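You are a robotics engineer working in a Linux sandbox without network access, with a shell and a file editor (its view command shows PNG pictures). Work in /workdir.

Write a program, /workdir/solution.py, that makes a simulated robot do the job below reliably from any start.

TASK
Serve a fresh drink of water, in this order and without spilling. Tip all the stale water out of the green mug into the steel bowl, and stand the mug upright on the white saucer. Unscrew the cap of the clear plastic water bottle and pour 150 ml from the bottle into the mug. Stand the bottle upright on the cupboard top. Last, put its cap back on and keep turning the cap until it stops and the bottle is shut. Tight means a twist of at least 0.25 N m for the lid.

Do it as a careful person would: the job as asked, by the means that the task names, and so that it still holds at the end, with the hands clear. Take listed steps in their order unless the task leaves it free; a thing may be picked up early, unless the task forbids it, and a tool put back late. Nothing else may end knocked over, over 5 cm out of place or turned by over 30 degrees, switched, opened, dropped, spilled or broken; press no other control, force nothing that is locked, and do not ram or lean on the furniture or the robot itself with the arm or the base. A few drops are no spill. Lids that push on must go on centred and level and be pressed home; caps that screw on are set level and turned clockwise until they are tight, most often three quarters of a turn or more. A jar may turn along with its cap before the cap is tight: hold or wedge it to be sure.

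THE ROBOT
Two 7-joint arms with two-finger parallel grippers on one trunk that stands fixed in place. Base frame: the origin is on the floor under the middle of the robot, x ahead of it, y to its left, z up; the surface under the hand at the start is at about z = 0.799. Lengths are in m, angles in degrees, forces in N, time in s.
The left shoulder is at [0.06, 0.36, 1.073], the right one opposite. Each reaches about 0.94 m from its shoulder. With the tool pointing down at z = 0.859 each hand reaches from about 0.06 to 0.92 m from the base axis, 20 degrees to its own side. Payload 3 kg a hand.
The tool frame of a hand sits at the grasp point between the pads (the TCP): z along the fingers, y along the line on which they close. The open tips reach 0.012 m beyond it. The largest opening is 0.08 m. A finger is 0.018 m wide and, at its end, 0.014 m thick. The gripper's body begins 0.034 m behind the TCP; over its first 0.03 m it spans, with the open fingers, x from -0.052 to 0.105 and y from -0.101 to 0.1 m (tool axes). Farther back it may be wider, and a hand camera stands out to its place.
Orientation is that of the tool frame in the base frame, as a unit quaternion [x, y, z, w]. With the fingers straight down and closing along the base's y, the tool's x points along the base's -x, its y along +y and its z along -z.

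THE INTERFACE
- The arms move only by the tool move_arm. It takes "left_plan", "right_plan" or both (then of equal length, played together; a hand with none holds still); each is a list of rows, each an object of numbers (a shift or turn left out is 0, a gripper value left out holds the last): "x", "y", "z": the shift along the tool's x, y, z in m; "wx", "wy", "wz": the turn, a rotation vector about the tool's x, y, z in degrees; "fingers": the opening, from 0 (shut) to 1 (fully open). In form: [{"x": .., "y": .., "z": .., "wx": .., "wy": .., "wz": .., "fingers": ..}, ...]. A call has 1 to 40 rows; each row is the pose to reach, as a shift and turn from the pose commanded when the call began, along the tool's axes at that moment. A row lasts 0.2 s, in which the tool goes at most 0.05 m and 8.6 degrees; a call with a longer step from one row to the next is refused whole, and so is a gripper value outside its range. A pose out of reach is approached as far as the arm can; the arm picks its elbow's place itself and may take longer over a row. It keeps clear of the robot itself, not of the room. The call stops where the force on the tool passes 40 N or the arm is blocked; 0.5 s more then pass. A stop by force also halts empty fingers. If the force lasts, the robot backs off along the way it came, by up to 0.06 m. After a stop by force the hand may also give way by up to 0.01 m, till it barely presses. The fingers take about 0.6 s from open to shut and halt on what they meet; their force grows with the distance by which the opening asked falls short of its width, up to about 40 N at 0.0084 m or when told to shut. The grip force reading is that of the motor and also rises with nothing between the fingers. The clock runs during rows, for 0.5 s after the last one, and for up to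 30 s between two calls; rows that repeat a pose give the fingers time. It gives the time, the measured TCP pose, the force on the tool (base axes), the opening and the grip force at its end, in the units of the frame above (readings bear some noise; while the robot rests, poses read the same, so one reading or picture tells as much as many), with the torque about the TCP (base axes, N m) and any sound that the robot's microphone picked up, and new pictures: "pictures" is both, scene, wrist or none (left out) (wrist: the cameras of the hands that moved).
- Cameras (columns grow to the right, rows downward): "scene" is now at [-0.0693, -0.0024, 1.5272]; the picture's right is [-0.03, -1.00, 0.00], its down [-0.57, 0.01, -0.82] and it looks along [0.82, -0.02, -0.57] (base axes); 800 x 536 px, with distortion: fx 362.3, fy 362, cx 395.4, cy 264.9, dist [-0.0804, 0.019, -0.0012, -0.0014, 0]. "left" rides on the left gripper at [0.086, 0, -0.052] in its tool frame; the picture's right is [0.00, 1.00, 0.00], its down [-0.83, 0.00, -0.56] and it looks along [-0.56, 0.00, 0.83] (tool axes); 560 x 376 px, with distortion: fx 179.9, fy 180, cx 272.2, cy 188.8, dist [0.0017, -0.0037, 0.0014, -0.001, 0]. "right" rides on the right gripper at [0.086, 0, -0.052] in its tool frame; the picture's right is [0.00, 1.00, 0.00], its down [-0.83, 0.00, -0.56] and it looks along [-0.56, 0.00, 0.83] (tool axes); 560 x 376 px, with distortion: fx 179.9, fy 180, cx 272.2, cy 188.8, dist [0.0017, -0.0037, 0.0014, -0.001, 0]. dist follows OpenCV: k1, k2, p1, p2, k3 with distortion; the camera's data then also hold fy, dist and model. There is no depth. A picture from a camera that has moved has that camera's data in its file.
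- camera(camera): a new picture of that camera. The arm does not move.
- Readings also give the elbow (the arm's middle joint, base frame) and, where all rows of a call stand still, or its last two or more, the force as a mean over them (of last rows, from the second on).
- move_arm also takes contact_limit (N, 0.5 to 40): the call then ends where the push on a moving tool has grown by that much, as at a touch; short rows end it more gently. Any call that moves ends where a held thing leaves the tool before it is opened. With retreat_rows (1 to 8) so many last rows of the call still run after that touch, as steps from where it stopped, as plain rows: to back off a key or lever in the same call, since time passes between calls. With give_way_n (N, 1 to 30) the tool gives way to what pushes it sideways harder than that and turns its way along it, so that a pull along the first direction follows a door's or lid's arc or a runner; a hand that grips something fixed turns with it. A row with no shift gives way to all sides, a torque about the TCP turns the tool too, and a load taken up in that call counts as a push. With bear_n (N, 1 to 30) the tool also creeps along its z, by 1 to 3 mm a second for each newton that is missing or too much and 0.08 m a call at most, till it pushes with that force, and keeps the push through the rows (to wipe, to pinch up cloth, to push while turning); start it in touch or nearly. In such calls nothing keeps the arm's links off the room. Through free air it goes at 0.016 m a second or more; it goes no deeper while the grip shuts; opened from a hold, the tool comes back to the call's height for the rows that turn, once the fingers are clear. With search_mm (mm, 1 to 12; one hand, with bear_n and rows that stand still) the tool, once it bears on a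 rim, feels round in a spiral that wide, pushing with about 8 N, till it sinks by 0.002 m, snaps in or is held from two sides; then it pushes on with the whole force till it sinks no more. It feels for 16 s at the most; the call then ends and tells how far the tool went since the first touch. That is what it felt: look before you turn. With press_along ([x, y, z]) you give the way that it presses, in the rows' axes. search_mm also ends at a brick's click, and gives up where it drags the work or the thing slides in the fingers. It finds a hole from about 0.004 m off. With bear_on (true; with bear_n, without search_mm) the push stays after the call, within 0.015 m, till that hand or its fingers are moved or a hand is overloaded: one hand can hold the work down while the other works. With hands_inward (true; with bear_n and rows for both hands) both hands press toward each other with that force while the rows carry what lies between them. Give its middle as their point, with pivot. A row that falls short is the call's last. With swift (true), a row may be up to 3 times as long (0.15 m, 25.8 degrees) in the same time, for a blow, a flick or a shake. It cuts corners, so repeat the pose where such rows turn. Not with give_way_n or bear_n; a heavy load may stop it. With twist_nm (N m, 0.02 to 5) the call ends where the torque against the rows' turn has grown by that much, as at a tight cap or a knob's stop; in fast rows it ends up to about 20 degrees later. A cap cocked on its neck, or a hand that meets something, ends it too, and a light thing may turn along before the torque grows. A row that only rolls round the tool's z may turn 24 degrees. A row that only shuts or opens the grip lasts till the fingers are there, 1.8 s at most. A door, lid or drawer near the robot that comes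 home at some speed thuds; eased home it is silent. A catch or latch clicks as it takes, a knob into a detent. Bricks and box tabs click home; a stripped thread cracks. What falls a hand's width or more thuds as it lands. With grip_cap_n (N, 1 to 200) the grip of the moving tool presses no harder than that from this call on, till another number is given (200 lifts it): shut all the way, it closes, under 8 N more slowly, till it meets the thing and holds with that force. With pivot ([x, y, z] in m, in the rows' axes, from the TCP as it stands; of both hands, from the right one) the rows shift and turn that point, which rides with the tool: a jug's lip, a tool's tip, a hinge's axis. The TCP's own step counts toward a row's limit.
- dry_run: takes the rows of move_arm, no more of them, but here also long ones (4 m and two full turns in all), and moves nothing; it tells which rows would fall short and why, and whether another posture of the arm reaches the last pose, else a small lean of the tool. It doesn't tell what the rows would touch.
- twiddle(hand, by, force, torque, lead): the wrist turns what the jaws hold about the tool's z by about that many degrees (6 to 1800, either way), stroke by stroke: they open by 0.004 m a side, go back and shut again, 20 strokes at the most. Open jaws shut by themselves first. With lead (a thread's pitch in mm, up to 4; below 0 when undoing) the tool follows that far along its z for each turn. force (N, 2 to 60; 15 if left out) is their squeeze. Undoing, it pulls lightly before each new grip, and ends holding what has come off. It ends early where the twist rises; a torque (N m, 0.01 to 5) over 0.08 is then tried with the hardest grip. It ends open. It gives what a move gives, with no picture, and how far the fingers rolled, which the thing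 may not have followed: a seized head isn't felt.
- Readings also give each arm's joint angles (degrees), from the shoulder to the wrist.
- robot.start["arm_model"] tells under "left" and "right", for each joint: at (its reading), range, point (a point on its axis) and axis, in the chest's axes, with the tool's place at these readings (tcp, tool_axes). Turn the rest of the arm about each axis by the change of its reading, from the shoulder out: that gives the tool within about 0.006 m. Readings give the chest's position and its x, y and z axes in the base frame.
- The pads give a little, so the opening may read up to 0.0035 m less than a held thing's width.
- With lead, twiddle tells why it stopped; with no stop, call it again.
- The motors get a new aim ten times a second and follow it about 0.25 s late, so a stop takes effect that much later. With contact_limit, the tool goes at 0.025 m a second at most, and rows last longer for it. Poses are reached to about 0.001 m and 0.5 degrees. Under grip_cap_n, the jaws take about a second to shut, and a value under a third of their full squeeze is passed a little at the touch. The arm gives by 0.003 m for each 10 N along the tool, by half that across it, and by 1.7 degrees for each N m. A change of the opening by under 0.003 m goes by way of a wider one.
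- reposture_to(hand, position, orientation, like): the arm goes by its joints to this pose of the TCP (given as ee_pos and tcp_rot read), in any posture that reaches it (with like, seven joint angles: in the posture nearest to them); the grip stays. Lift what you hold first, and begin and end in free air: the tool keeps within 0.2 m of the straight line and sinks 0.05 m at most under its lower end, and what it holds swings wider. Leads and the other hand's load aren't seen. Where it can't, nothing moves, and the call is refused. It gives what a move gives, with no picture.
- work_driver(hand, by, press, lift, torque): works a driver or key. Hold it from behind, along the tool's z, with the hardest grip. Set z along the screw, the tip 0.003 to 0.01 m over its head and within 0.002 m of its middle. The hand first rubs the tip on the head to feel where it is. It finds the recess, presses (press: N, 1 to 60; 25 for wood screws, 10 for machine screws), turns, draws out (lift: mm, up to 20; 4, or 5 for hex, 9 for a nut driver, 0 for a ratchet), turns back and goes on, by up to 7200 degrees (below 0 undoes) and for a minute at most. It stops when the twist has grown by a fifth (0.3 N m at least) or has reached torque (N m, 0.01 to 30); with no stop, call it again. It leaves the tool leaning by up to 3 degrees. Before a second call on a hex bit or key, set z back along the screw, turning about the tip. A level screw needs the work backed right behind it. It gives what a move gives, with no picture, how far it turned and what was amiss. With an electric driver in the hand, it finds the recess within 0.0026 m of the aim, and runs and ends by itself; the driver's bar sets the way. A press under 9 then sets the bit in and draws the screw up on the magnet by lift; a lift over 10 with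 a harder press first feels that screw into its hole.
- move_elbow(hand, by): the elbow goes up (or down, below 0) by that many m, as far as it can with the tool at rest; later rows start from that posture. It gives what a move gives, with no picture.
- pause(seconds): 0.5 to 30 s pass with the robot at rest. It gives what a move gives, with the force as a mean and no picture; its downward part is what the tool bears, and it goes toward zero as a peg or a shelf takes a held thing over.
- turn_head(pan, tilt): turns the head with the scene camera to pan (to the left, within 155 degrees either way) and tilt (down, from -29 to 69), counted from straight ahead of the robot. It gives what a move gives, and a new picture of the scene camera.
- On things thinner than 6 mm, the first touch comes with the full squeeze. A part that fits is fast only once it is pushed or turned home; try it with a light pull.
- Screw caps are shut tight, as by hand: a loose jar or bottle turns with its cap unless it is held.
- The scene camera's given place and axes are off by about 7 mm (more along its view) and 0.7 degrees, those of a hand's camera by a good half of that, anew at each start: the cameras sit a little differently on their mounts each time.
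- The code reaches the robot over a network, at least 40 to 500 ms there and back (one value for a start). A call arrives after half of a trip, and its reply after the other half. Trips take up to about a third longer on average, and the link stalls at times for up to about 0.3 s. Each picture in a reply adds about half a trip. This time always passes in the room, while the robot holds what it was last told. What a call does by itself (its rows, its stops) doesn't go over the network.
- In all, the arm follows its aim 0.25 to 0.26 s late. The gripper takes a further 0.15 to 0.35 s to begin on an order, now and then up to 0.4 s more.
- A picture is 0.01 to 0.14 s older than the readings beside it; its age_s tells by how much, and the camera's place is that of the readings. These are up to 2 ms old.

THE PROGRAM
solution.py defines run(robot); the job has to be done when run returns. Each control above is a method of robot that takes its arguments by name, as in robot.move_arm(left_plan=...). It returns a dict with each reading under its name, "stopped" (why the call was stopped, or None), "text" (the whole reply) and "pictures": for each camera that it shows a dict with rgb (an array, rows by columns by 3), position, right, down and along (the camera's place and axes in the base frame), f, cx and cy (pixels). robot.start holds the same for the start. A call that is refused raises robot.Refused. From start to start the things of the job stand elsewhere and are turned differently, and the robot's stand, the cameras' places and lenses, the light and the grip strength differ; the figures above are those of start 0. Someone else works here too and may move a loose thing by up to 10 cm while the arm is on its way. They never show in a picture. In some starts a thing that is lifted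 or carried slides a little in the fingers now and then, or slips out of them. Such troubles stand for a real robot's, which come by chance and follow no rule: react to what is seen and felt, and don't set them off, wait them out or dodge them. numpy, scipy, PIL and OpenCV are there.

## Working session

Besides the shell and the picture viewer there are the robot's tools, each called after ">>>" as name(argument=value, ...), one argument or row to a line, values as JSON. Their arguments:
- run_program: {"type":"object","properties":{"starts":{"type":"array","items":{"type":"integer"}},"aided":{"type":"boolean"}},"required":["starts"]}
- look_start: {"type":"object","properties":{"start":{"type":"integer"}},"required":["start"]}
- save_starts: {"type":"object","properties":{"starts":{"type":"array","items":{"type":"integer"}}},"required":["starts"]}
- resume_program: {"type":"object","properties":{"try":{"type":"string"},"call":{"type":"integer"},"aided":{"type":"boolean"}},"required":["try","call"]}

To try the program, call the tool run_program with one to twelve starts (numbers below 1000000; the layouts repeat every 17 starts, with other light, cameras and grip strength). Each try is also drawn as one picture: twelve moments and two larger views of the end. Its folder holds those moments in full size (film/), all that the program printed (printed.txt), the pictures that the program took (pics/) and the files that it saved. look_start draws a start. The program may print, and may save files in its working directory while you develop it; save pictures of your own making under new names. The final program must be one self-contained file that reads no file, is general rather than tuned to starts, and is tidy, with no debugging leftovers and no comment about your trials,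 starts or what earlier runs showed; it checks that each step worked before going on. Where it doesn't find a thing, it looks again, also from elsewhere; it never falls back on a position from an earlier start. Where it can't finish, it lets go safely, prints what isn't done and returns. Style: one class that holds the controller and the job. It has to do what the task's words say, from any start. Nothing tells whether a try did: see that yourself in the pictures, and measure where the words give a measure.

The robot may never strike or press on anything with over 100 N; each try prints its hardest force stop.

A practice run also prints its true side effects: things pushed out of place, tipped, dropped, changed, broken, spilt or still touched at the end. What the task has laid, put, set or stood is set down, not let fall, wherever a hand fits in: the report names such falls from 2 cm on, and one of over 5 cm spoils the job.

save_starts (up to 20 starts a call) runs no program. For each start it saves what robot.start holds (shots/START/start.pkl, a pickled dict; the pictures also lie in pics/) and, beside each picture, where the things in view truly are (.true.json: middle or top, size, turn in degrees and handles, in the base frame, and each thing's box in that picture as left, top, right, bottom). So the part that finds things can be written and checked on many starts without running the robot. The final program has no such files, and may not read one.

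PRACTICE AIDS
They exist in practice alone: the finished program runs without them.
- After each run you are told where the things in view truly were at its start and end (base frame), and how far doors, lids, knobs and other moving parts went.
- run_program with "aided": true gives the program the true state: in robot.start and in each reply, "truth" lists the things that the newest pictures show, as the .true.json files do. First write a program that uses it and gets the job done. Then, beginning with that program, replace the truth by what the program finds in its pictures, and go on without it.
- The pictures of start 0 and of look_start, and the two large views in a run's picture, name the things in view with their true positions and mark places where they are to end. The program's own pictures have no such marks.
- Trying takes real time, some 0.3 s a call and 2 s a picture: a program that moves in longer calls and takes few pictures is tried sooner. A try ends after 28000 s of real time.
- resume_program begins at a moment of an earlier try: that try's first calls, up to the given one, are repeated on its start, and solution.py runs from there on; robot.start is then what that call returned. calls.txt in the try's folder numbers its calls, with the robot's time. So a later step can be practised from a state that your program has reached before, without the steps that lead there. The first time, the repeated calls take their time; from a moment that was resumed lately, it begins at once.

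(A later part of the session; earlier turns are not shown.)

```bash
cd /workdir/dev; cat sight1.py; echo ------; cat see.py; echo ------; cat ev.py; echo -----; cat ev2.py; echo ----; cat data.py
```

```text
    # ----------------------------------------------------------------- sight

    def snap(self, camera):
        """A new view: the camera's true place, and maps of what each pixel looks like."""
        picture = self.call('camera', camera=camera)['pictures'][camera]
        rgb = picture['rgb'].astype(np.float32) + 2
        view = SimpleNamespace(camera=camera, lens=picture, position=np.array(picture['position']),
                               axes=np.array([picture['right'], picture['down'], picture['along']]),
                               clear=np.full(rgb.shape[:2], np.inf, np.float32))
        if camera not in self.mounts:
            self.mounts[camera] = self.mount_error(view) if camera in OTHER else np.zeros(3)
        view.position += self.mounts[camera] @ view.axes
        view.clear = self.free_sight(view)
        if camera not in self.woods:
            top = (0.8, 0.03, TABLE) + lattice((0.15, 0.28, 0), 0.01)[:, :, 0]
            self.woods[camera] = np.nanmedian(self.sample(view, rgb, top), (0, 1))
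        red, light, blue = np.moveaxis(rgb / self.woods[camera] * np.float32([1.17, 1, 0.8]), -1, 0)
        red, blue = np.log(red / light), np.log(blue / light)
        green = ramp(-np.maximum(red, blue), 0.1, 0.4)
        plain = ramp(red - blue, 0.3, 0.1) * (1 - green)
        view.maps = dict(green=green, plain=plain, mug=green - plain, red=ramp(red + blue, 0.5, 0.8),
                         dark=ramp(light, 0.65, 0.35) * plain, wood=ramp(np.hypot(red - 0.16, blue + 0.24), 0.2, 0.1),
                         yellow=ramp(np.minimum(red, 0) - blue, 0.15, 0.7))
        return view

    def free_sight(self, view):
        """How far the camera sees at every fourth pixel before the robot is in the way."""
        centres, radii = (np.concatenate(parts) for parts in zip(*map(self.body, OTHER)))
        centres = (centres - view.position) @ view.axes.T
        lens = view.lens
        rows, columns = np.mgrid[:lens['rgb'].shape[0]:4, :lens['rgb'].shape[1]:4]
        rays = np.dstack([(columns - lens['cx']) / lens['f'], (rows - lens['cy']) / lens['fy'], np.ones(rows.shape)])
        rays /= np.linalg.norm(rays, axis=-1, keepdims=True)
        along, tangents = rays @ centres.T, (centres ** 2).sum(1) - radii ** 2
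        hit = (along > 0) & (along ** 2 > tangents) & (tangents > 0)
        return (np.where(hit, along, np.inf).min(-1) * rays[..., 2]).astype(np.float32)

    @staticmethod
    def sample(view, image, points):
        """The image's values at a table of points in the room; NaN where they are out of sight."""
        x, y, z = np.moveaxis(((points - view.position) @ view.axes.T).astype(np.float32), -1, 0)
        z = np.maximum(z, 0.001)
        x, y, lens = x / z, y / z, view.lens
        k1, k2, p1, p2 = map(float, lens['dist'][:4])
        square = np.minimum(x * x + y * y, 4)
        radial = 1 + square * (k1 + square * k2)
        columns = float(lens['cx']) + float(lens['f']) * (x * radial + 2 * p1 * x * y + p2 * (square + 2 * x * x))
        rows = float(lens['cy']) + float(lens['fy']) * (y * radial + 2 * p2 * x * y + p1 * (square + 2 * y * y))
        values = cv2.remap(image, columns, rows, cv2.INTER_LINEAR)
        values[cv2.remap(view.clear, columns / 4, rows / 4, cv2.INTER_NEAREST) < z] = np.nan
        return values

    def mount_error(self, view):
        """How far a hand's camera sits from its given place, by where it sees the open pads."""
        def rate(offsets, step):
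            contrast = 0
            for side, way in itertools.product((-1, 1), (-1, 1)):
                across = (points + way * max(step, 0.0007) * inward) * (side, 1)
                seen = np.c_[across, np.full(len(across), PAD_DEPTH)] - offsets[:, None]
                contrast = contrast + way * self.sample(view, shade, view.position + seen @ view.axes)[side + 1:][:0]
            return contrast

        edges = np.roll(PAD, -1, 0) - PAD
        points = np.vstack([PAD + share * edges for share in np.linspace(0.15, 0.85, 6)])
        inward = np.tile(edges[:, ::-1] * (-1, 1) / np.linalg.norm(edges, axis=1)[:, None], (6, 1))
        shade = -np.log(view.lens['rgb'].mean(2, dtype=np.float32) + 10)
        return climb(rate, np.zeros(3), (0.015,) * 3, 0.0015)
------
# prototype of the perception, as free functions
from data import *
import math
from types import SimpleNamespace
TABLE=0.8
PAD = np.array([(0.0391, 0.0302), (0.0494, 0.0302), (0.0567, 0.044), (0.0501, 0.0544), (0.0417, 0.0544), (0.0367, 0.040)])
PAD_DEPTH=0.095
def ramp(values, low, high): return np.clip((values - low) / (high - low), 0, 1)
def toward(degrees): return np.stack([np.cos(np.radians(degrees)), np.sin(np.radians(degrees))], -1)
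def sample(view, image, points):
    x, y, z = np.moveaxis(((points - view.position) @ view.axes.T).astype(np.float32), -1, 0)
    z = np.maximum(z, 1e-3); x, y = x / z, y / z
    lens = view.lens; k1, k2, p1, p2, _ = map(float,lens['dist']); r2 = np.minimum(x * x + y * y, 4)
    radial = 1 + r2 * (k1 + r2 * k2)
    columns = lens['cx'] + lens['f'] * (x * radial + 2 * p1 * x * y + p2 * (r2 + 2 * x * x))
    rows = lens['cy'] + lens['fy'] * (y * radial + 2 * p2 * x * y + p1 * (r2 + 2 * y * y))
    values = cv2.remap(image, columns, rows, cv2.INTER_LINEAR)
    values[cv2.remap(view.clear, columns / 4, rows / 4, cv2.INTER_NEAREST) < z] = np.nan
    return values
def robot_depth(view, spheres):
    lens = view.lens; h, w = lens['rgb'].shape[:2]
    columns, rows = np.meshgrid(np.arange(0, w, 4), np.arange(0, h, 4))
    rays = np.stack([(columns - lens['cx']) / lens['f'], (rows - lens['cy']) / lens['fy'], np.ones(rows.shape)], -1)
    rays /= np.linalg.norm(rays, axis=-1, keepdims=True)
    centres = (spheres[:, :3] - view.position) @ view.axes.T
    tangents = (centres ** 2).sum(1) - spheres[:, 3] ** 2
    along = rays @ centres.T
    hit = (along > 0) & (along ** 2 > tangents) & (tangents > 0)
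    return (np.where(hit, along, 9).min(-1) * rays[..., 2]).astype(np.float32)
def make(picture, spheres, mount, wood):
    axes = np.array([picture['right'], picture['down'], picture['along']])
    view = SimpleNamespace(lens=picture, axes=axes, position=picture['position'] + mount @ axes)
    view.clear = robot_depth(view, spheres)
    rgb = picture['rgb'].astype(np.float32) + 2
    if wood is None:
        top = np.stack(np.broadcast_arrays(*np.mgrid[0.65:0.95:0.01, -0.25:0.3:0.01], TABLE), -1)
        wood = np.nanmedian(sample(view, rgb, top), (0, 1))
    view.wood = wood
    red, light, blue = np.moveaxis(rgb / wood * np.float32([1.17, 1, 0.8]), -1, 0)
    red, blue = np.log(red / light), np.log(blue / light)
    green = ramp(-np.maximum(red, blue), 0.1, 0.4)
    plain = ramp(red - blue, 0.3, 0.1) * (1 - green)
    view.maps = dict(mug=green - plain, green=green, plain=plain, dark=ramp(light, 0.65, 0.35) * (1-green),
                     yellow=ramp(-blue - 1.5 * np.abs(red - 0.2), 0.45, 0.85), red=ramp(red + blue, 0.5, 0.8),
                     wood=ramp(np.hypot(red - 0.16, blue + 0.24), 0.2, 0.1))
    return view
def grid(reach, step):
    return np.stack(np.meshgrid(*[np.arange(-r, r + 1e-6, step) if r else [0.] for r in reach], indexing='ij'), -1).reshape(-1, 3)
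def climb(rate, centre, reach, step, finest):
    reach = np.array(reach)
    while True:
        points = centre + grid(reach, step)
        scores = rate(points, step)
        centre = points[scores.argmax()]
        if step <= finest: return centre, scores.max()
        reach, step = step * 1.5 * (reach > 0), step / 2
def calibrate(view):
    edges = np.roll(PAD, -1, 0) - PAD
    points = np.vstack([PAD + share * edges for share in np.linspace(0.15, 0.85, 6)])
    inward = np.tile(edges[:, ::-1] * (-1, 1) / np.linalg.norm(edges, axis=1)[:, None], (6, 1))
    shade = -np.log(view.lens['rgb'].mean(2, dtype=np.float32) + 10)
    open_view = SimpleNamespace(**{**vars(view), 'clear': view.clear + 9})
    def rate(offsets, step):
        total = 0
        for side in (-1, 1):
            inside, outside = (sample(open_view, shade, view.position + (np.c_[(points + way * max(step, 0.0007) * inward) * (side, 1), np.full(len(points), PAD_DEPTH)] - offsets[:, None]) @ view.axes) for way in (1, -1))
            total = total + np.sqrt(np.maximum(inside - outside, 0)).mean(1) / 2
        return total
    return climb(rate, np.zeros(3), (0.012,) * 3, 0.0015, 0.0002)
G=dict(mr=0.0375,mh=0.095,ms=0.039,sr=0.075,sh=0.02,br=0.081,bh=0.071,cr=0.016,ct=0.216,cb=0.203,l1=0.108,l0=0.060,lr=0.0315,kr=0.06,kh=0.22)
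def outline(name, gap):
    """rows: angle, share of the visible half arc, radius & height where the material is, radius & height where not"""
    g=SimpleNamespace(**G); ring = np.arange(0, 360, 10); arc=np.linspace(-0.8, 0.8, 13)
    if name == 'mug':
        return 'mug', [(a, 0, g.mr + gap, g.mh, g.mr - gap, g.mh) for a in ring] + [(0, k, g.ms - gap, h, g.ms + gap, h) for k in (-1, 1) for h in np.linspace(0.015, 0.085, 9)]
    if name == 'saucer': return 'plain', [(a, 0, g.sr - gap, g.sh, g.sr + gap, g.sh) for a in ring]
    if name == 'bowl': return 'plain', [(a, 0, g.br - gap, g.bh, g.br + gap, g.bh) for a in ring]
    if name == 'kettle': return 'dark', [(a, 0, g.kr - gap, g.kh, g.kr + gap, g.kh) for a in ring]
    if name == 'bottle':
        return 'yellow', [(180, k, g.cr - gap, g.ct-gap/2, g.cr + gap, g.ct + gap / 2) for k in np.linspace(-0.9, 0.9, 9)] + [(0, k, g.cr - gap, h, g.cr + gap, h) for k in (-1, 1) for h in (0.204, 0.208, 0.212)] + [(0, k, g.cr - gap, 0.205, g.cr + gap, 0.194-gap) for k in (-0.6,-0.3,0,0.3,0.6)]
    if name == 'label':
        return 'green', [(0, k, g.lr, h, g.lr, h + way * (gap + 0.002)) for k in arc for h, way in ((g.l1, 1), (g.l1, -1), (g.l0, -1))]
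def match(view, name, feet, step):
    rays = view.position - feet
    gap = max(step, 1.5 * np.linalg.norm(rays.mean(0) - (0, 0, 0.1)) / view.lens['f'])
    material, rows = outline(name, gap); rows = np.array(rows)
    arc = np.degrees(np.arccos(np.minimum(rows[:, 2::2].mean(1) / np.hypot(rays[:, :1], rays[:, 1:2]), 1)))
    ways = toward(np.degrees(np.arctan2(rays[:, 1:2], rays[:, :1])) + rows[:, 0] + rows[:, 1] * arc)
    inside, outside = (sample(view, view.maps[material], feet[:, None] + np.dstack([ways * radius[:, None], np.broadcast_to(height, arc.shape)])) for radius, height in (rows[:, 2:4].T, rows[:, 4:].T))
    contrast = inside - outside
    return np.nansum(contrast, 1) / len(rows), np.isfinite(contrast).mean(1)
------
import see,sys,time,os
from see import *
from build import build
J={}; exec(compile(build('sight0.py'),'job','exec'),J)
def dataset(pat='00[678]'):
    out=[]
    for r in runs(pat):
        st=pickle.load(open(r+'/start.pkl','rb')); W=J['Waiter'](SimpleNamespace(start=st)); mounts={}; woods={}
        for f in pics(r):
            d=load(f); W.readings.update(d['read']); sp=[]
            for h in ('left','right'):
                s=W.hold(np.eye(4),W.width(h)).spheres; c,rad=W.arm_spheres(h,W.joints(h))
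                sp+= [np.c_[W.centres(W.pose(h),s),s[:,3]],np.c_[c[0],rad]]
            cam=d['cam']; sp=np.vstack(sp)
            if cam not in mounts:
                v=make(d,sp,np.zeros(3),None); woods[cam]=v.wood; mounts[cam]=np.zeros(3)
                if cam!='scene': mounts[cam],sc=calibrate(v); d['calscore']=sc
            d['mount']=mounts[cam]; d['sp']=sp; d['wood']=woods[cam]; d['tool']={h:W.pose(h) for h in ('left','right')}; del d['png']; out.append(d)
    return out
def view(d): return make(d,d['sp'],d['mount'],d['wood'])
def true(d,n):
    T=d['T']
    k={'mug':'mug','saucer':'saucer','bowl':'steel bowl','bottle':'water bottle','label':'water bottle','kettle':'kettle base'}[n]
    if k not in T: return None
    t=T[k]
    if t.get('tilt',0)>2: return None
    if n=='mug': return np.r_[mugxy(T),t['centre'][2]-0.047]
    if n in('bottle','label'): return np.r_[t['centre'][:2],t['centre'][2]-0.106]
    return np.r_[t['centre'][:2],0.8]
if __name__=='__main__':
    D=dataset(); pickle.dump(D,open('/tmp/D.pkl','wb'))
    M=np.array([np.r_[d['mount']*1000,d['calscore']] for d in D if 'calscore' in d]); print(len(D),M.mean(0),M.std(0),M.min(0),M.max(0))
-----
from ev import *
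D=pickle.load(open('/tmp/D.pkl','rb')); R=[]
for i,d in enumerate(D):
    v=view(d)
    for n in ('mug','saucer','bowl','bottle','label','kettle'):
        t=true(d,n)
        if t is None: continue
        if match(v,n,t[None],0.002)[1][0]<0.3: continue
        rch=0.03 if d['cam']=='scene' else 0.012
        p,s=climb(lambda f,st:match(v,n,f,st)[0],t+(0.0007,0.0011,0),(rch,rch,0),0.004,0.0003)
        sc,vis=match(v,n,p[None],0.002); ray=t-v.position; u=ray[:2]/np.linalg.norm(ray[:2]); e=(p-t)[:2]*1000
        R.append(dict(i=i,n=n,cam=d['cam'],dist=np.linalg.norm(ray+(0,0,0.2 if n=='bottle' else 0.07)),along=e@u,side=u[0]*e[1]-u[1]*e[0],score=sc[0]/max(vis[0],.01),vis=vis[0],where=d['where']))
pickle.dump(R,open('/tmp/R.pkl','wb'))
for n in ('mug','saucer','bowl','bottle','label','kettle'):
    for lo,hi in ((0,.11),(.11,.2),(.2,.35),(.35,.55),(.55,.85),(.85,2)):
        r=[x for x in R if x['n']==n and lo<x['dist']<=hi and (x['cam']=='scene')==(lo>.8)]
        if len(r)<3: continue
        f=lambda k:np.array([x[k] for x in r]); mad=lambda a:1.48*np.median(np.abs(a-np.median(a)))
        print('%-7s %.2f n%3d along %5.1f ±%4.1f side %5.1f ±%4.1f  p95 %4.1f score'%(n,hi,len(r),np.median(f('along')),mad(f('along')),np.median(f('side')),mad(f('side')),np.percentile(np.hypot(f('along'),f('side')),95)),np.percentile(f('score'),[2,10,50,90]).round(2))
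----
import pickle,glob,cv2,numpy as np,os
np.set_printoptions(precision=3,suppress=True,linewidth=200)
def load(f):
    d=pickle.load(open(f,'rb'))
    if 'rgb' not in d: d['rgb']=cv2.imdecode(d['png'],1)
    d['file']=f; d['T']={t['name']:t for t in d['truth']}
    return d
def runs(pat='00[678]'): return sorted(glob.glob('/workdir/runs/%s_*'%pat))
def pics(run): return sorted(glob.glob(run+'/p[0-9]*.pkl'))
def project(c, P):
    P = np.asarray(P, float) - c['position']
    x, y, z = P @ c['right'], P @ c['down'], P @ c['along']
    x = x / z; y = y / z; r2 = x * x + y * y; k1, k2, p1, p2, k3 = c['dist']
    g = 1 + r2 * (k1 + r2 * (k2 + r2 * k3))
    return np.stack([c['f'] * (x * g + 2 * p1 * x * y + p2 * (r2 + 2 * x * x)) + c['cx'], c['fy'] * (y * g + p1 * (r2 + 2 * y * y) + 2 * p2 * x * y) + c['cy']], -1)
def mugxy(T):
    m=T['mug']; a=np.radians(m['yaw']); return np.array(m['centre'][:2])-0.019*np.array([np.cos(a),np.sin(a)])
```

```bash
cd /workdir/dev; sed -n 255,450p job.py
```

```text
            blocks[0, 5] -= 0.02
            gap = np.minimum(gap, self.gap(self.centres(poses, hold.load), hold.load[:, 3], blocks))
        return gap

    @staticmethod
    def crowding(gap):
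        return (np.maximum(0.03 - gap, 0) / 0.03) ** 2

    def strain(self, hand, poses, joints, ignore=()):
        """For each starting posture, how hard the arm finds a path; infinite if it cannot follow."""
        arm, other, blocks = self.arms[hand], OTHER[hand], self.blocks(ignore)
        links, link_radii = self.arm_spheres(other, self.joints(other))
        spheres = self.holds[other].spheres
        others = np.vstack([links[0], self.centres(self.pose(other), spheres)])
        other_radii = np.r_[link_radii, spheres[:, 3]]
        costs, alive = np.full(len(joints), np.inf), np.arange(len(joints))
        worst = np.zeros(len(joints))
        for pose in self.spread(poses, 0.04, 12):
            joints, reached = self.solve(hand, pose, joints, 8)
            centres, radii = self.arm_spheres(hand, joints)
            apart = np.linalg.norm(centres[:, :, None] - others, axis=-1) - other_radii - radii[:, None]
            gap = np.minimum(self.gap(centres, radii, blocks), apart.min((1, 2)) - 0.01)
            margin = np.degrees(np.minimum(joints - arm.low, arm.high - joints).min(1))
            elbow = centres[:, 4] - arm.points[0]
            awkward = 3 * np.maximum(0.2 - elbow[:, 2], 0) + 3 * np.maximum(-OUTWARD[hand] * elbow[:, 1] - 0.1, 0)
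            worst = np.maximum(worst, np.maximum(1 - margin / 15, 0) ** 2 + 2 * self.crowding(gap) + awkward)
            keep = reached & (gap > 0)
            joints, alive, worst = joints[keep], alive[keep], worst[keep]
            if not len(alive):
                break
        costs[alive] = worst
        return costs

    def best_posture(self, hand, poses, ignore=()):
        """The posture at the first pose from which the whole path is easiest, and its strain."""
        arm, now = self.arms[hand], self.joints(hand)
        seeds = self.random.uniform(arm.low, arm.high, (90, 7))
        seeds[:, :3] = np.radians(self.random.uniform((-60, 0, -80), (60, 70, 80), (90, 3)))
        joints, reached = self.solve(hand, poses[0], np.vstack([now, seeds]), 40)
        joints = joints[reached]
        if not len(joints):
            return None, np.inf
        costs = self.strain(hand, poses, joints, ignore) + 0.03 * np.abs(joints - now).sum(1)
        return joints[costs.argmin()], costs.min()

    # ----------------------------------------------------------------- paths

    @staticmethod
    def spread(poses, step, degrees):
        """The poses with enough others between them."""
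        path = [poses[0]]
        for first, second in zip(poses[:-1], poses[1:]):
            change = np.linalg.inv(first) @ second
            spin = Rotation.from_matrix(change[:3, :3]).as_rotvec()
            count = math.ceil(max(np.linalg.norm(change[:3, 3]) / step,
                                  np.degrees(np.linalg.norm(spin)) / degrees) - 1e-3)
            for share in np.arange(1, count + 1) / max(count, 1):
                part = shift(*(share * change[:3, 3]))
                part[:3, :3] = Rotation.from_rotvec(share * spin).as_matrix()
                path.append(first @ part)

    def route(self, hold, start, goal):
        """Tool poses of a low, short and free way between two places, or None."""
        start, goal = np.asarray(start, float), np.asarray(goal, float)
        lowest = min(start[2], goal[2])
        heights = sorted({max(h, lowest) for h in (0, 0.045, 0.1, 0.15, 0.25, start[2], goal[2])})
        detours = [(0, 0)] + [d * toward(a) for d in (0.06, 0.13, 0.2) for a in range(0, 360, 45)]
        ways = []
        for height, detour, share in itertools.product(heights, detours, (0.5, 0, 1)):
            up, over = start.copy(), goal.copy()
            up[2], over[2] = max(start[2], height), max(goal[2], height)
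            via = (up + over) / 2 + (*detour, 0, (share - 0.5) * (goal[3] - start[3]))
            ways.append((start, up, via, over, goal))
        ways = np.array(ways)
        efforts = np.linalg.norm(np.diff(ways, axis=1) * (1, 1, 1, 0.001), axis=-1).sum(1)
        if hold.name:
            efforts += 3 * ways[:, 2, 2] + 3 * np.maximum(self.front + 0.02 - ways[:, 2, 0], 0)
        least = min(0.005, self.clearance(frame([start, goal]) @ hold.grip, hold).min() - 0.002)
        best, best_cost = None, np.inf
        for k in np.argsort(efforts, kind='stable'):
            if efforts[k] >= best_cost:
                break
            along = np.r_[0, np.cumsum(np.linalg.norm(np.diff(ways[k], axis=0) * (1, 1, 1, 0.002), axis=1))]
            marks = np.unique(np.r_[along, np.arange(0, along[-1], 0.02)].round(4))
            poses = frame(np.stack([np.interp(marks, along, column) for column in ways[k].T], 1)) @ hold.grip
            gaps = self.clearance(poses, hold)
            cost = efforts[k] + 0.1 * self.crowding(gaps).sum()
            if gaps.min() >= least and cost < best_cost:
                best, best_cost = poses, cost
        return best

    def overhead(self, hand, hold, place):
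        """The place from which the hand comes down to this one: high, and at an easy reach."""
        tool = (frame(place) @ hold.grip)[:3, 3]
        ray = tool[:2] - self.shoulder(hand)
        reach = np.linalg.norm(ray)
        return place + np.r_[ray * (np.clip(reach, 0.55, 0.68) / reach - 1), HIGH - tool[2], 0]

    def tilted(self, hold, lip, heading, way, tilt):
        """Tool poses that tip the load about its lip, at x, y and heights; way 1 is to the left."""
        radius, height = LIPS[hold.name]
        places = np.stack(np.broadcast_arrays(*lip, heading), -1)
        return frame(places) @ turn('x', -way * tilt) @ shift(0, -way * radius, -height) @ hold.grip

    def tipping(self, hold, target, heading, way, tilts, sweep=0.0):
        """A pouring path with the lip as low as there is room; it comes in from sweep away."""
        heights = np.arange(0.36, 0.12, -0.005)
        spots, lows = [], []
        for tilt in tilts:
            back = sweep * (1 - math.sin(math.radians(min(tilt * 1.4, 90))))
            spots.append(target - back * toward(heading + 90 * way))
            poses = self.tilted(hold, (*spots[-1], heights), heading, way, tilt)
            free = (self.clearance(poses, hold) > 0.02) & (poses[:, 2, 3] > TABLE + 0.115)
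            lows.append(heights[max(np.cumprod(free).sum() - 1, 0)])
        lows = np.maximum.accumulate(lows[::-1])[::-1]
        return np.array([self.tilted(hold, (*spot, low), heading, way, tilt)
                         for spot, low, tilt in zip(spots, lows, tilts)])

    # ---------------------------------------------------------------- motion

    def call(self, control, **arguments):
        try:
            reply = getattr(self.robot, control)(**arguments)
        except self.robot.Refused as refusal:
            raise RuntimeError(f'{control} was refused: {refusal}') from refusal
        self.readings.update(reply)
        return reply

    def pose(self, hand):
        pose = shift(*self.readings[hand + '_ee_pos'])
        pose[:3, :3] = Rotation.from_quat(self.readings[hand + '_tcp_rot']).as_matrix()
        return pose

    def joints(self, hand):
        return np.radians([self.readings[hand + '_joint angles']])

    def width(self, hand):
        return self.readings[hand + '_gripper_width']

    @staticmethod
    def place_of(pose, hold):
        pose = pose @ np.linalg.inv(hold.grip)
        return np.r_[pose[:3, 3] - (0, 0, TABLE), bearing(pose[:3, 0])]

    def place(self, hand):
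        return self.place_of(self.pose(hand), self.holds[hand])

    def move(self, hand, poses, speed=0.12, rate=35, fingers=None, **options):
        """Follow the poses; False if the arm was stopped on the way."""
        path = self.spread([self.pose(hand), *poses], speed * ROW_TIME, rate * ROW_TIME)
        path = path[1:] if len(path) > 1 else path
        for part in np.array_split(path, math.ceil(len(path) / 40)):
            changes = np.linalg.inv(self.pose(hand)) @ part
            spins = Rotation.from_matrix(changes[:, :3, :3]).as_rotvec(degrees=True)
            rows = [dict(zip(('x', 'y', 'z', 'wx', 'wy', 'wz'), row))
                    for row in np.hstack([changes[:, :3, 3], spins]).tolist()]
            if fingers is not None:
                rows = [dict(row, fingers=fingers / 0.08) for row in rows]
            if self.call('move_arm', **{hand + '_plan': rows}, **options)['stopped']:
                return False
        return True

    def follow(self, hand, poses, **options):
        """Follow a path through free air to its end, and check that the load is still there."""
        if not self.move(hand, poses, **options):
            raise RuntimeError(f'the {hand} arm was stopped: {self.readings["stopped"]}')
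        if np.linalg.norm(self.pose(hand)[:3, 3] - poses[-1][:3, 3]) > 0.015:
            raise RuntimeError(f'the {hand} arm fell short')
        self.check_load(hand)

    def can_follow(self, hand, poses):
        return self.strain(hand, [self.pose(hand), *poses], self.joints(hand), [self.holds[hand].name])[0] < np.inf

    def way_to(self, hand, goal):
        start = self.place(hand)
        return self.route(self.holds[hand], start, np.r_[goal[:3], start[3] + wrap(goal[3] - start[3])])

    def travel(self, hand, goal):
        path = self.way_to(hand, goal)
        if path is None:
            raise RuntimeError(f'there is no free way for the {hand} hand')
        self.follow(hand, path[1:] if len(path) > 1 else path, fingers=self.free_opening(hand))

    def free_opening(self, hand):
        hold = self.holds[hand]
        return None if hold.name or (hand == 'right' and not self.shut) else hold.opening

    def rise(self, hand):
        if self.pose(hand)[2, 3] < HIGH - 0.02:
            self.travel(hand, self.overhead(hand, self.holds[hand], self.place(hand)))

    def reposture(self, hand, pose, joints):
        self.call('reposture_to', hand=hand, position=pose[:3, 3].tolist(), like=np.degrees(joints).tolist(),
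                  orientation=Rotation.from_matrix(pose[:3, :3]).as_quat().tolist())
```

```bash
cd /workdir/dev; sed -n 450,660p job.py
```

```text
    def grip(self, hand, opening):
        self.call('move_arm', **{hand + '_plan': [{'fingers': opening / 0.08}]})
        return self.width(hand)

    def weigh(self, hand, seconds):
        return -self.call('pause', seconds=seconds)[hand + '_mean force'][2]

    def check_load(self, hand):
        hold = self.holds[hand]
        if hold.name and self.width(hand) < 0.6 * hold.opening:
            self.holds[hand] = self.hold(hold.grip)
            raise RuntimeError(f'the {hold.name} slipped out of the fingers')

    def watch(self, hand, spot):
        """Bring an empty hand to where its camera sees the spot from that hand's side."""
        self.rise(hand)
        self.holds[hand] = self.hold(DOWNWARD)
        ray = np.array([spot[0], spot[1] + 0.27 * OUTWARD[hand]]) - self.shoulder(hand)
        tool = self.shoulder(hand) + ray * min(1, 0.68 / np.linalg.norm(ray))
        pose = frame((*tool, HIGH - TABLE, -80 * OUTWARD[hand])) @ DOWNWARD
        joints, strain = self.best_posture(hand, [pose])
        if strain == np.inf:
            raise RuntimeError(f'the {hand} hand finds no place to look from')
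        self.reposture(hand, pose, joints)

#SIGHT

    # ------------------------------------------------------ taking and putting

    def plan_take(self, hand, name, grip, opening, heading, onward):
        """The way in to a grip, in a posture that also suits the onward path; or None."""
        place = np.r_[self.places[name][:3], heading]
        waiting = self.hold(grip @ shift(z=-0.06), opening)
        way_in = self.route(waiting, self.overhead(hand, waiting, place), place)
        if way_in is None:
            return None
        joints, strain = self.best_posture(hand, [*way_in, frame(place) @ grip, *onward], [name])
        if strain == np.inf:
            return None
        return SimpleNamespace(hand=hand, name=name, grip=grip, waiting=waiting, place=place,
                               entry=way_in[0], joints=joints, onward=onward, cost=strain)

    @staticmethod
    def cheapest(planner, options, tries):
        """The best plan that the planner makes of a few options: each a cost and its arguments."""
        best = None
        for cost, *arguments in sorted(options, key=lambda option: option[0])[:tries]:
            if cost == np.inf or (best and best.cost < cost + 0.5):
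                break
            plan = planner(*arguments)
            if plan:
                plan.cost += cost
                best = plan if best is None or plan.cost < best.cost else best
        return best

    def approach_gap(self, places, grip, opening, name):
        """Free space round a hand that closes in on the thing at each of the places."""
        poses = frame(places)[:, None] @ grip @ np.array([shift(z=-back) for back in (0, 0.03, 0.06)])
        return self.clearance(poses, self.hold(grip, opening), [name]).min(1)

    def aim(self, plan):
        """Look at the thing again and give the place to grip it at, unless it was moved."""
        before = self.places[plan.name].copy()
        self.look([plan.name], [plan.hand])
        now = self.places[plan.name]
        if np.linalg.norm(now[:2] - plan.place[:2]) > 0.015 or abs(wrap(now[3] - before[3])) > 25:
            raise RuntimeError(f'the {plan.name} is no longer where it was')
        return np.r_[now[:3], plan.place[3]]

    def take(self, plan, width):
        """Close in on a thing, looking on the way, and grip it where it is that wide."""
        hand, name = plan.hand, plan.name
        self.rise(hand)
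        self.reposture(hand, plan.entry, plan.joints)
        self.holds[hand] = plan.waiting
        self.travel(hand, self.aim(plan))
        goal = frame(self.aim(plan)) @ plan.grip
        self.holds[hand] = self.hold(plan.grip, plan.waiting.opening)
        self.follow(hand, [goal @ shift(z=-0.04)])
        self.move(hand, [goal], speed=0.025, contact_limit=5)
        if np.linalg.norm(self.pose(hand)[:3, 3] - goal[:3, 3]) > 0.005:
            raise RuntimeError(f'the fingers met something on the way to the {name}')
        self.confirm_between_fingers(plan)
        if abs(self.grip(hand, 0) - width) > 0.004:
            raise RuntimeError(f'the fingers did not close on the {name}')
        self.holds[hand] = self.hold(plan.grip, width, name, self.places[name][3] - plan.place[3])

    def lift(self, hand):
        self.follow(hand, [shift(z=0.025) @ self.pose(hand)], speed=0.04)
        hold = self.holds[hand]
        if self.weigh(hand, 1) < 1.5:
            raise RuntimeError(f'the {hold.name} did not come up with the hand')

    def set_down(self, hand, level=0.0):
        """Lower the load straight down until it stands."""
        hold, place = self.holds[hand], self.place(hand)
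        place[2] = level - 0.008
        if self.move(hand, [frame(place) @ hold.grip], speed=0.015, contact_limit=3):
            raise RuntimeError(f'the {hold.name} found nothing to stand on')
        self.places[hold.name] = self.place(hand) * (1, 1, 0, 1) + (0, 0, level, hold.heading)

    def let_go(self, hand):
        """Open the fingers and draw the hand back from what was between them."""
        hold = self.holds[hand]
        opening = 0.036 if hold.opening < 0.05 else 0.08
        self.grip(hand, opening)
        self.holds[hand] = self.hold(hold.grip, opening)
        self.move(hand, [self.pose(hand) @ shift(z=-0.06)], speed=0.06)

    def spots(self, name, ignore=()):
        """Places near the front edge with room for the thing, and how much room each has."""
        spots = np.array(list(itertools.product(self.front + np.arange(0.04, 0.2, 0.012),
                                                np.arange(-0.2, 0.4, 0.012))))
        centres = np.c_[spots, np.full(len(spots), TABLE)][:, None]
        room = self.gap(centres, SHAPES[name][0][1], self.blocks([name, *ignore])[1:])
        keep = (room > 0.008) & self.is_bare(spots, name)
        room = np.minimum(room, spots[:, 0] - self.front - SHAPES[name][0][1] + 0.015)
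        return spots[keep], room[keep]

    # --------------------------------------------------------------- the mug

    def mug_pours(self, hand, hold):
        """Ways to tip the mug over the bowl, the nearest to its middle first."""
        ray = self.places['bowl'][:2] - self.shoulder(hand)
        way = -OUTWARD[hand]
        for short, swing in itertools.product((0.01, 0.025, 0.04), (25, 45, 0)):
            if np.linalg.norm(ray) - short < 0.935:
                heading = bearing(ray) - way * swing
                lip = self.places['bowl'][:2] - short * toward(bearing(ray)) - 0.012 * toward(heading + 90 * way)
                path = self.tipping(hold, lip, heading, way, np.arange(0, 121, 10))
                if path[-1, 2, 3] < TABLE + 0.25:
                    yield path

    def saucer_places(self, hand, hold):
        """Places for the mug just above the saucer, the roomiest first."""
        saucer = self.places['saucer']
        swings = np.arange(-15, 76, 5)
        headings = bearing(saucer[:2] - self.shoulder(hand)) + OUTWARD[hand] * swings
        places = np.stack(np.broadcast_arrays(*saucer[:2], 0.006, headings), 1)
        gaps = np.minimum(self.approach_gap(places + (0, 0, 0.02, 0), hold.grip, 0.08, 'mug'),
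                          self.clearance(frame(places) @ hold.grip, hold, ['saucer']))
        costs = self.crowding(gaps) + 0.002 * np.abs(swings - 30)
        return [places[k] + (0, 0, 0.035, 0) for k in np.argsort(costs) if gaps[k] > 0.004]

    def mug_onward(self, hand, hold, place):
        """The whole path of the gripped mug, by way of the bowl to the saucer; or None."""
        path, place = [], place + LIFT
        if not self.mug_emptied:
            pour = next(self.mug_pours(hand, hold), None)
            if pour is None:
                return None
            over_bowl = self.place_of(pour[0], hold)
            way = self.route(hold, place, over_bowl)
            if way is None:
                return None
            path, place = [*way, *pour, *pour[::-1]], over_bowl
        for goal in self.saucer_places(hand, hold)[:3]:
            way = self.route(hold, place, goal)
            if way is not None:
                return [*path, *way, frame(goal - (0, 0, 0.035, 0)) @ hold.grip]
        return None

    def side_costs(self, hand, places):
        """How well the mug can be gripped from the side at these places and headings."""
        gaps = self.approach_gap(places, MUG_GRIP, 0.08, 'mug')
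        rays = places[:, :2] - self.shoulder(hand)
        swings = OUTWARD[hand] * wrap(places[:, 3] - bearing(rays))
        return np.where(gaps > 0.008, self.crowding(gaps) + ((swings - 25) / 70) ** 2, np.inf)

    def plan_mug_grip(self, hand):
        """A grip round the mug's body with the handle on the far side, or None."""
        def planner(place):
            onward = self.mug_onward(hand, self.hold(MUG_GRIP, 0.078, 'mug', mug[3] - place[3]), place)
            return onward and self.plan_take(hand, 'mug', MUG_GRIP, 0.08, place[3], onward)

        mug = self.places['mug']
        turns = np.arange(-56, 57, 7.0)
        places = np.stack(np.broadcast_arrays(*mug[:3], wrap(mug[3] + turns)), 1)
        costs = self.side_costs(hand, places) + (turns / 100) ** 2
        return self.cheapest(planner, [option for option in zip(costs, places) if option[0] < 1.2], 4)

    def plan_pinch(self, goal):
        """A pinch on the rim from above that takes the mug to the goal, or None."""
        def planner(hand, grip, place):
            hold = self.hold(grip, 0.006, 'mug', mug[3] - place[3])
            way = self.route(hold, place + LIFT, place + change + LIFT)
            plan = way is not None and self.plan_take(hand, 'mug', grip, 0.036, place[3], way)
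            if plan:
                plan.cost += 5 * np.ptp(way[:, 2, 3])
            return plan

        mug = self.places['mug']
        change = np.r_[goal[:2] - mug[:2], -mug[2], wrap(goal[3] - mug[3])]
        options = []
        for hand, lean, side in itertools.product(OTHER, (0, 20), (-1, 1)):
            grip = shift(0, side * 0.0365, 0.071) @ turn('y', -lean) @ DOWNWARD
            headings = np.arange(-240, 240, 15.0)
            headings = headings[np.abs(wrap(headings + side * 90 - mug[3])) > 45]
            places = np.stack(np.broadcast_arrays(*mug[:3], headings), 1)
            both = np.stack([places, places + change])
            gaps = np.minimum(*(self.approach_gap(each, grip, 0.036, 'mug') for each in both))
            wrists = (frame(both) @ grip @ shift(z=-0.21))[..., :3, 3] - self.arms[hand].points[0]
            reach = np.linalg.norm(wrists, axis=-1).max(0)
            wound = np.abs(OUTWARD[hand] * (both[..., 3] - bearing(wrists)) + 45).max(0)
            costs = self.crowding(gaps) + 0.02 * lean + 8 * np.maximum(reach - 0.7, 0) + (wound / 200) ** 4
            costs[(gaps < 0.01) | (reach > 0.785) | (wound > 160)] = np.inf
            options += [(cost, hand, grip, place) for cost, place in zip(costs, places)]
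        return self.cheapest(planner, options, 6)

    def plan_restaging(self, hand):
```

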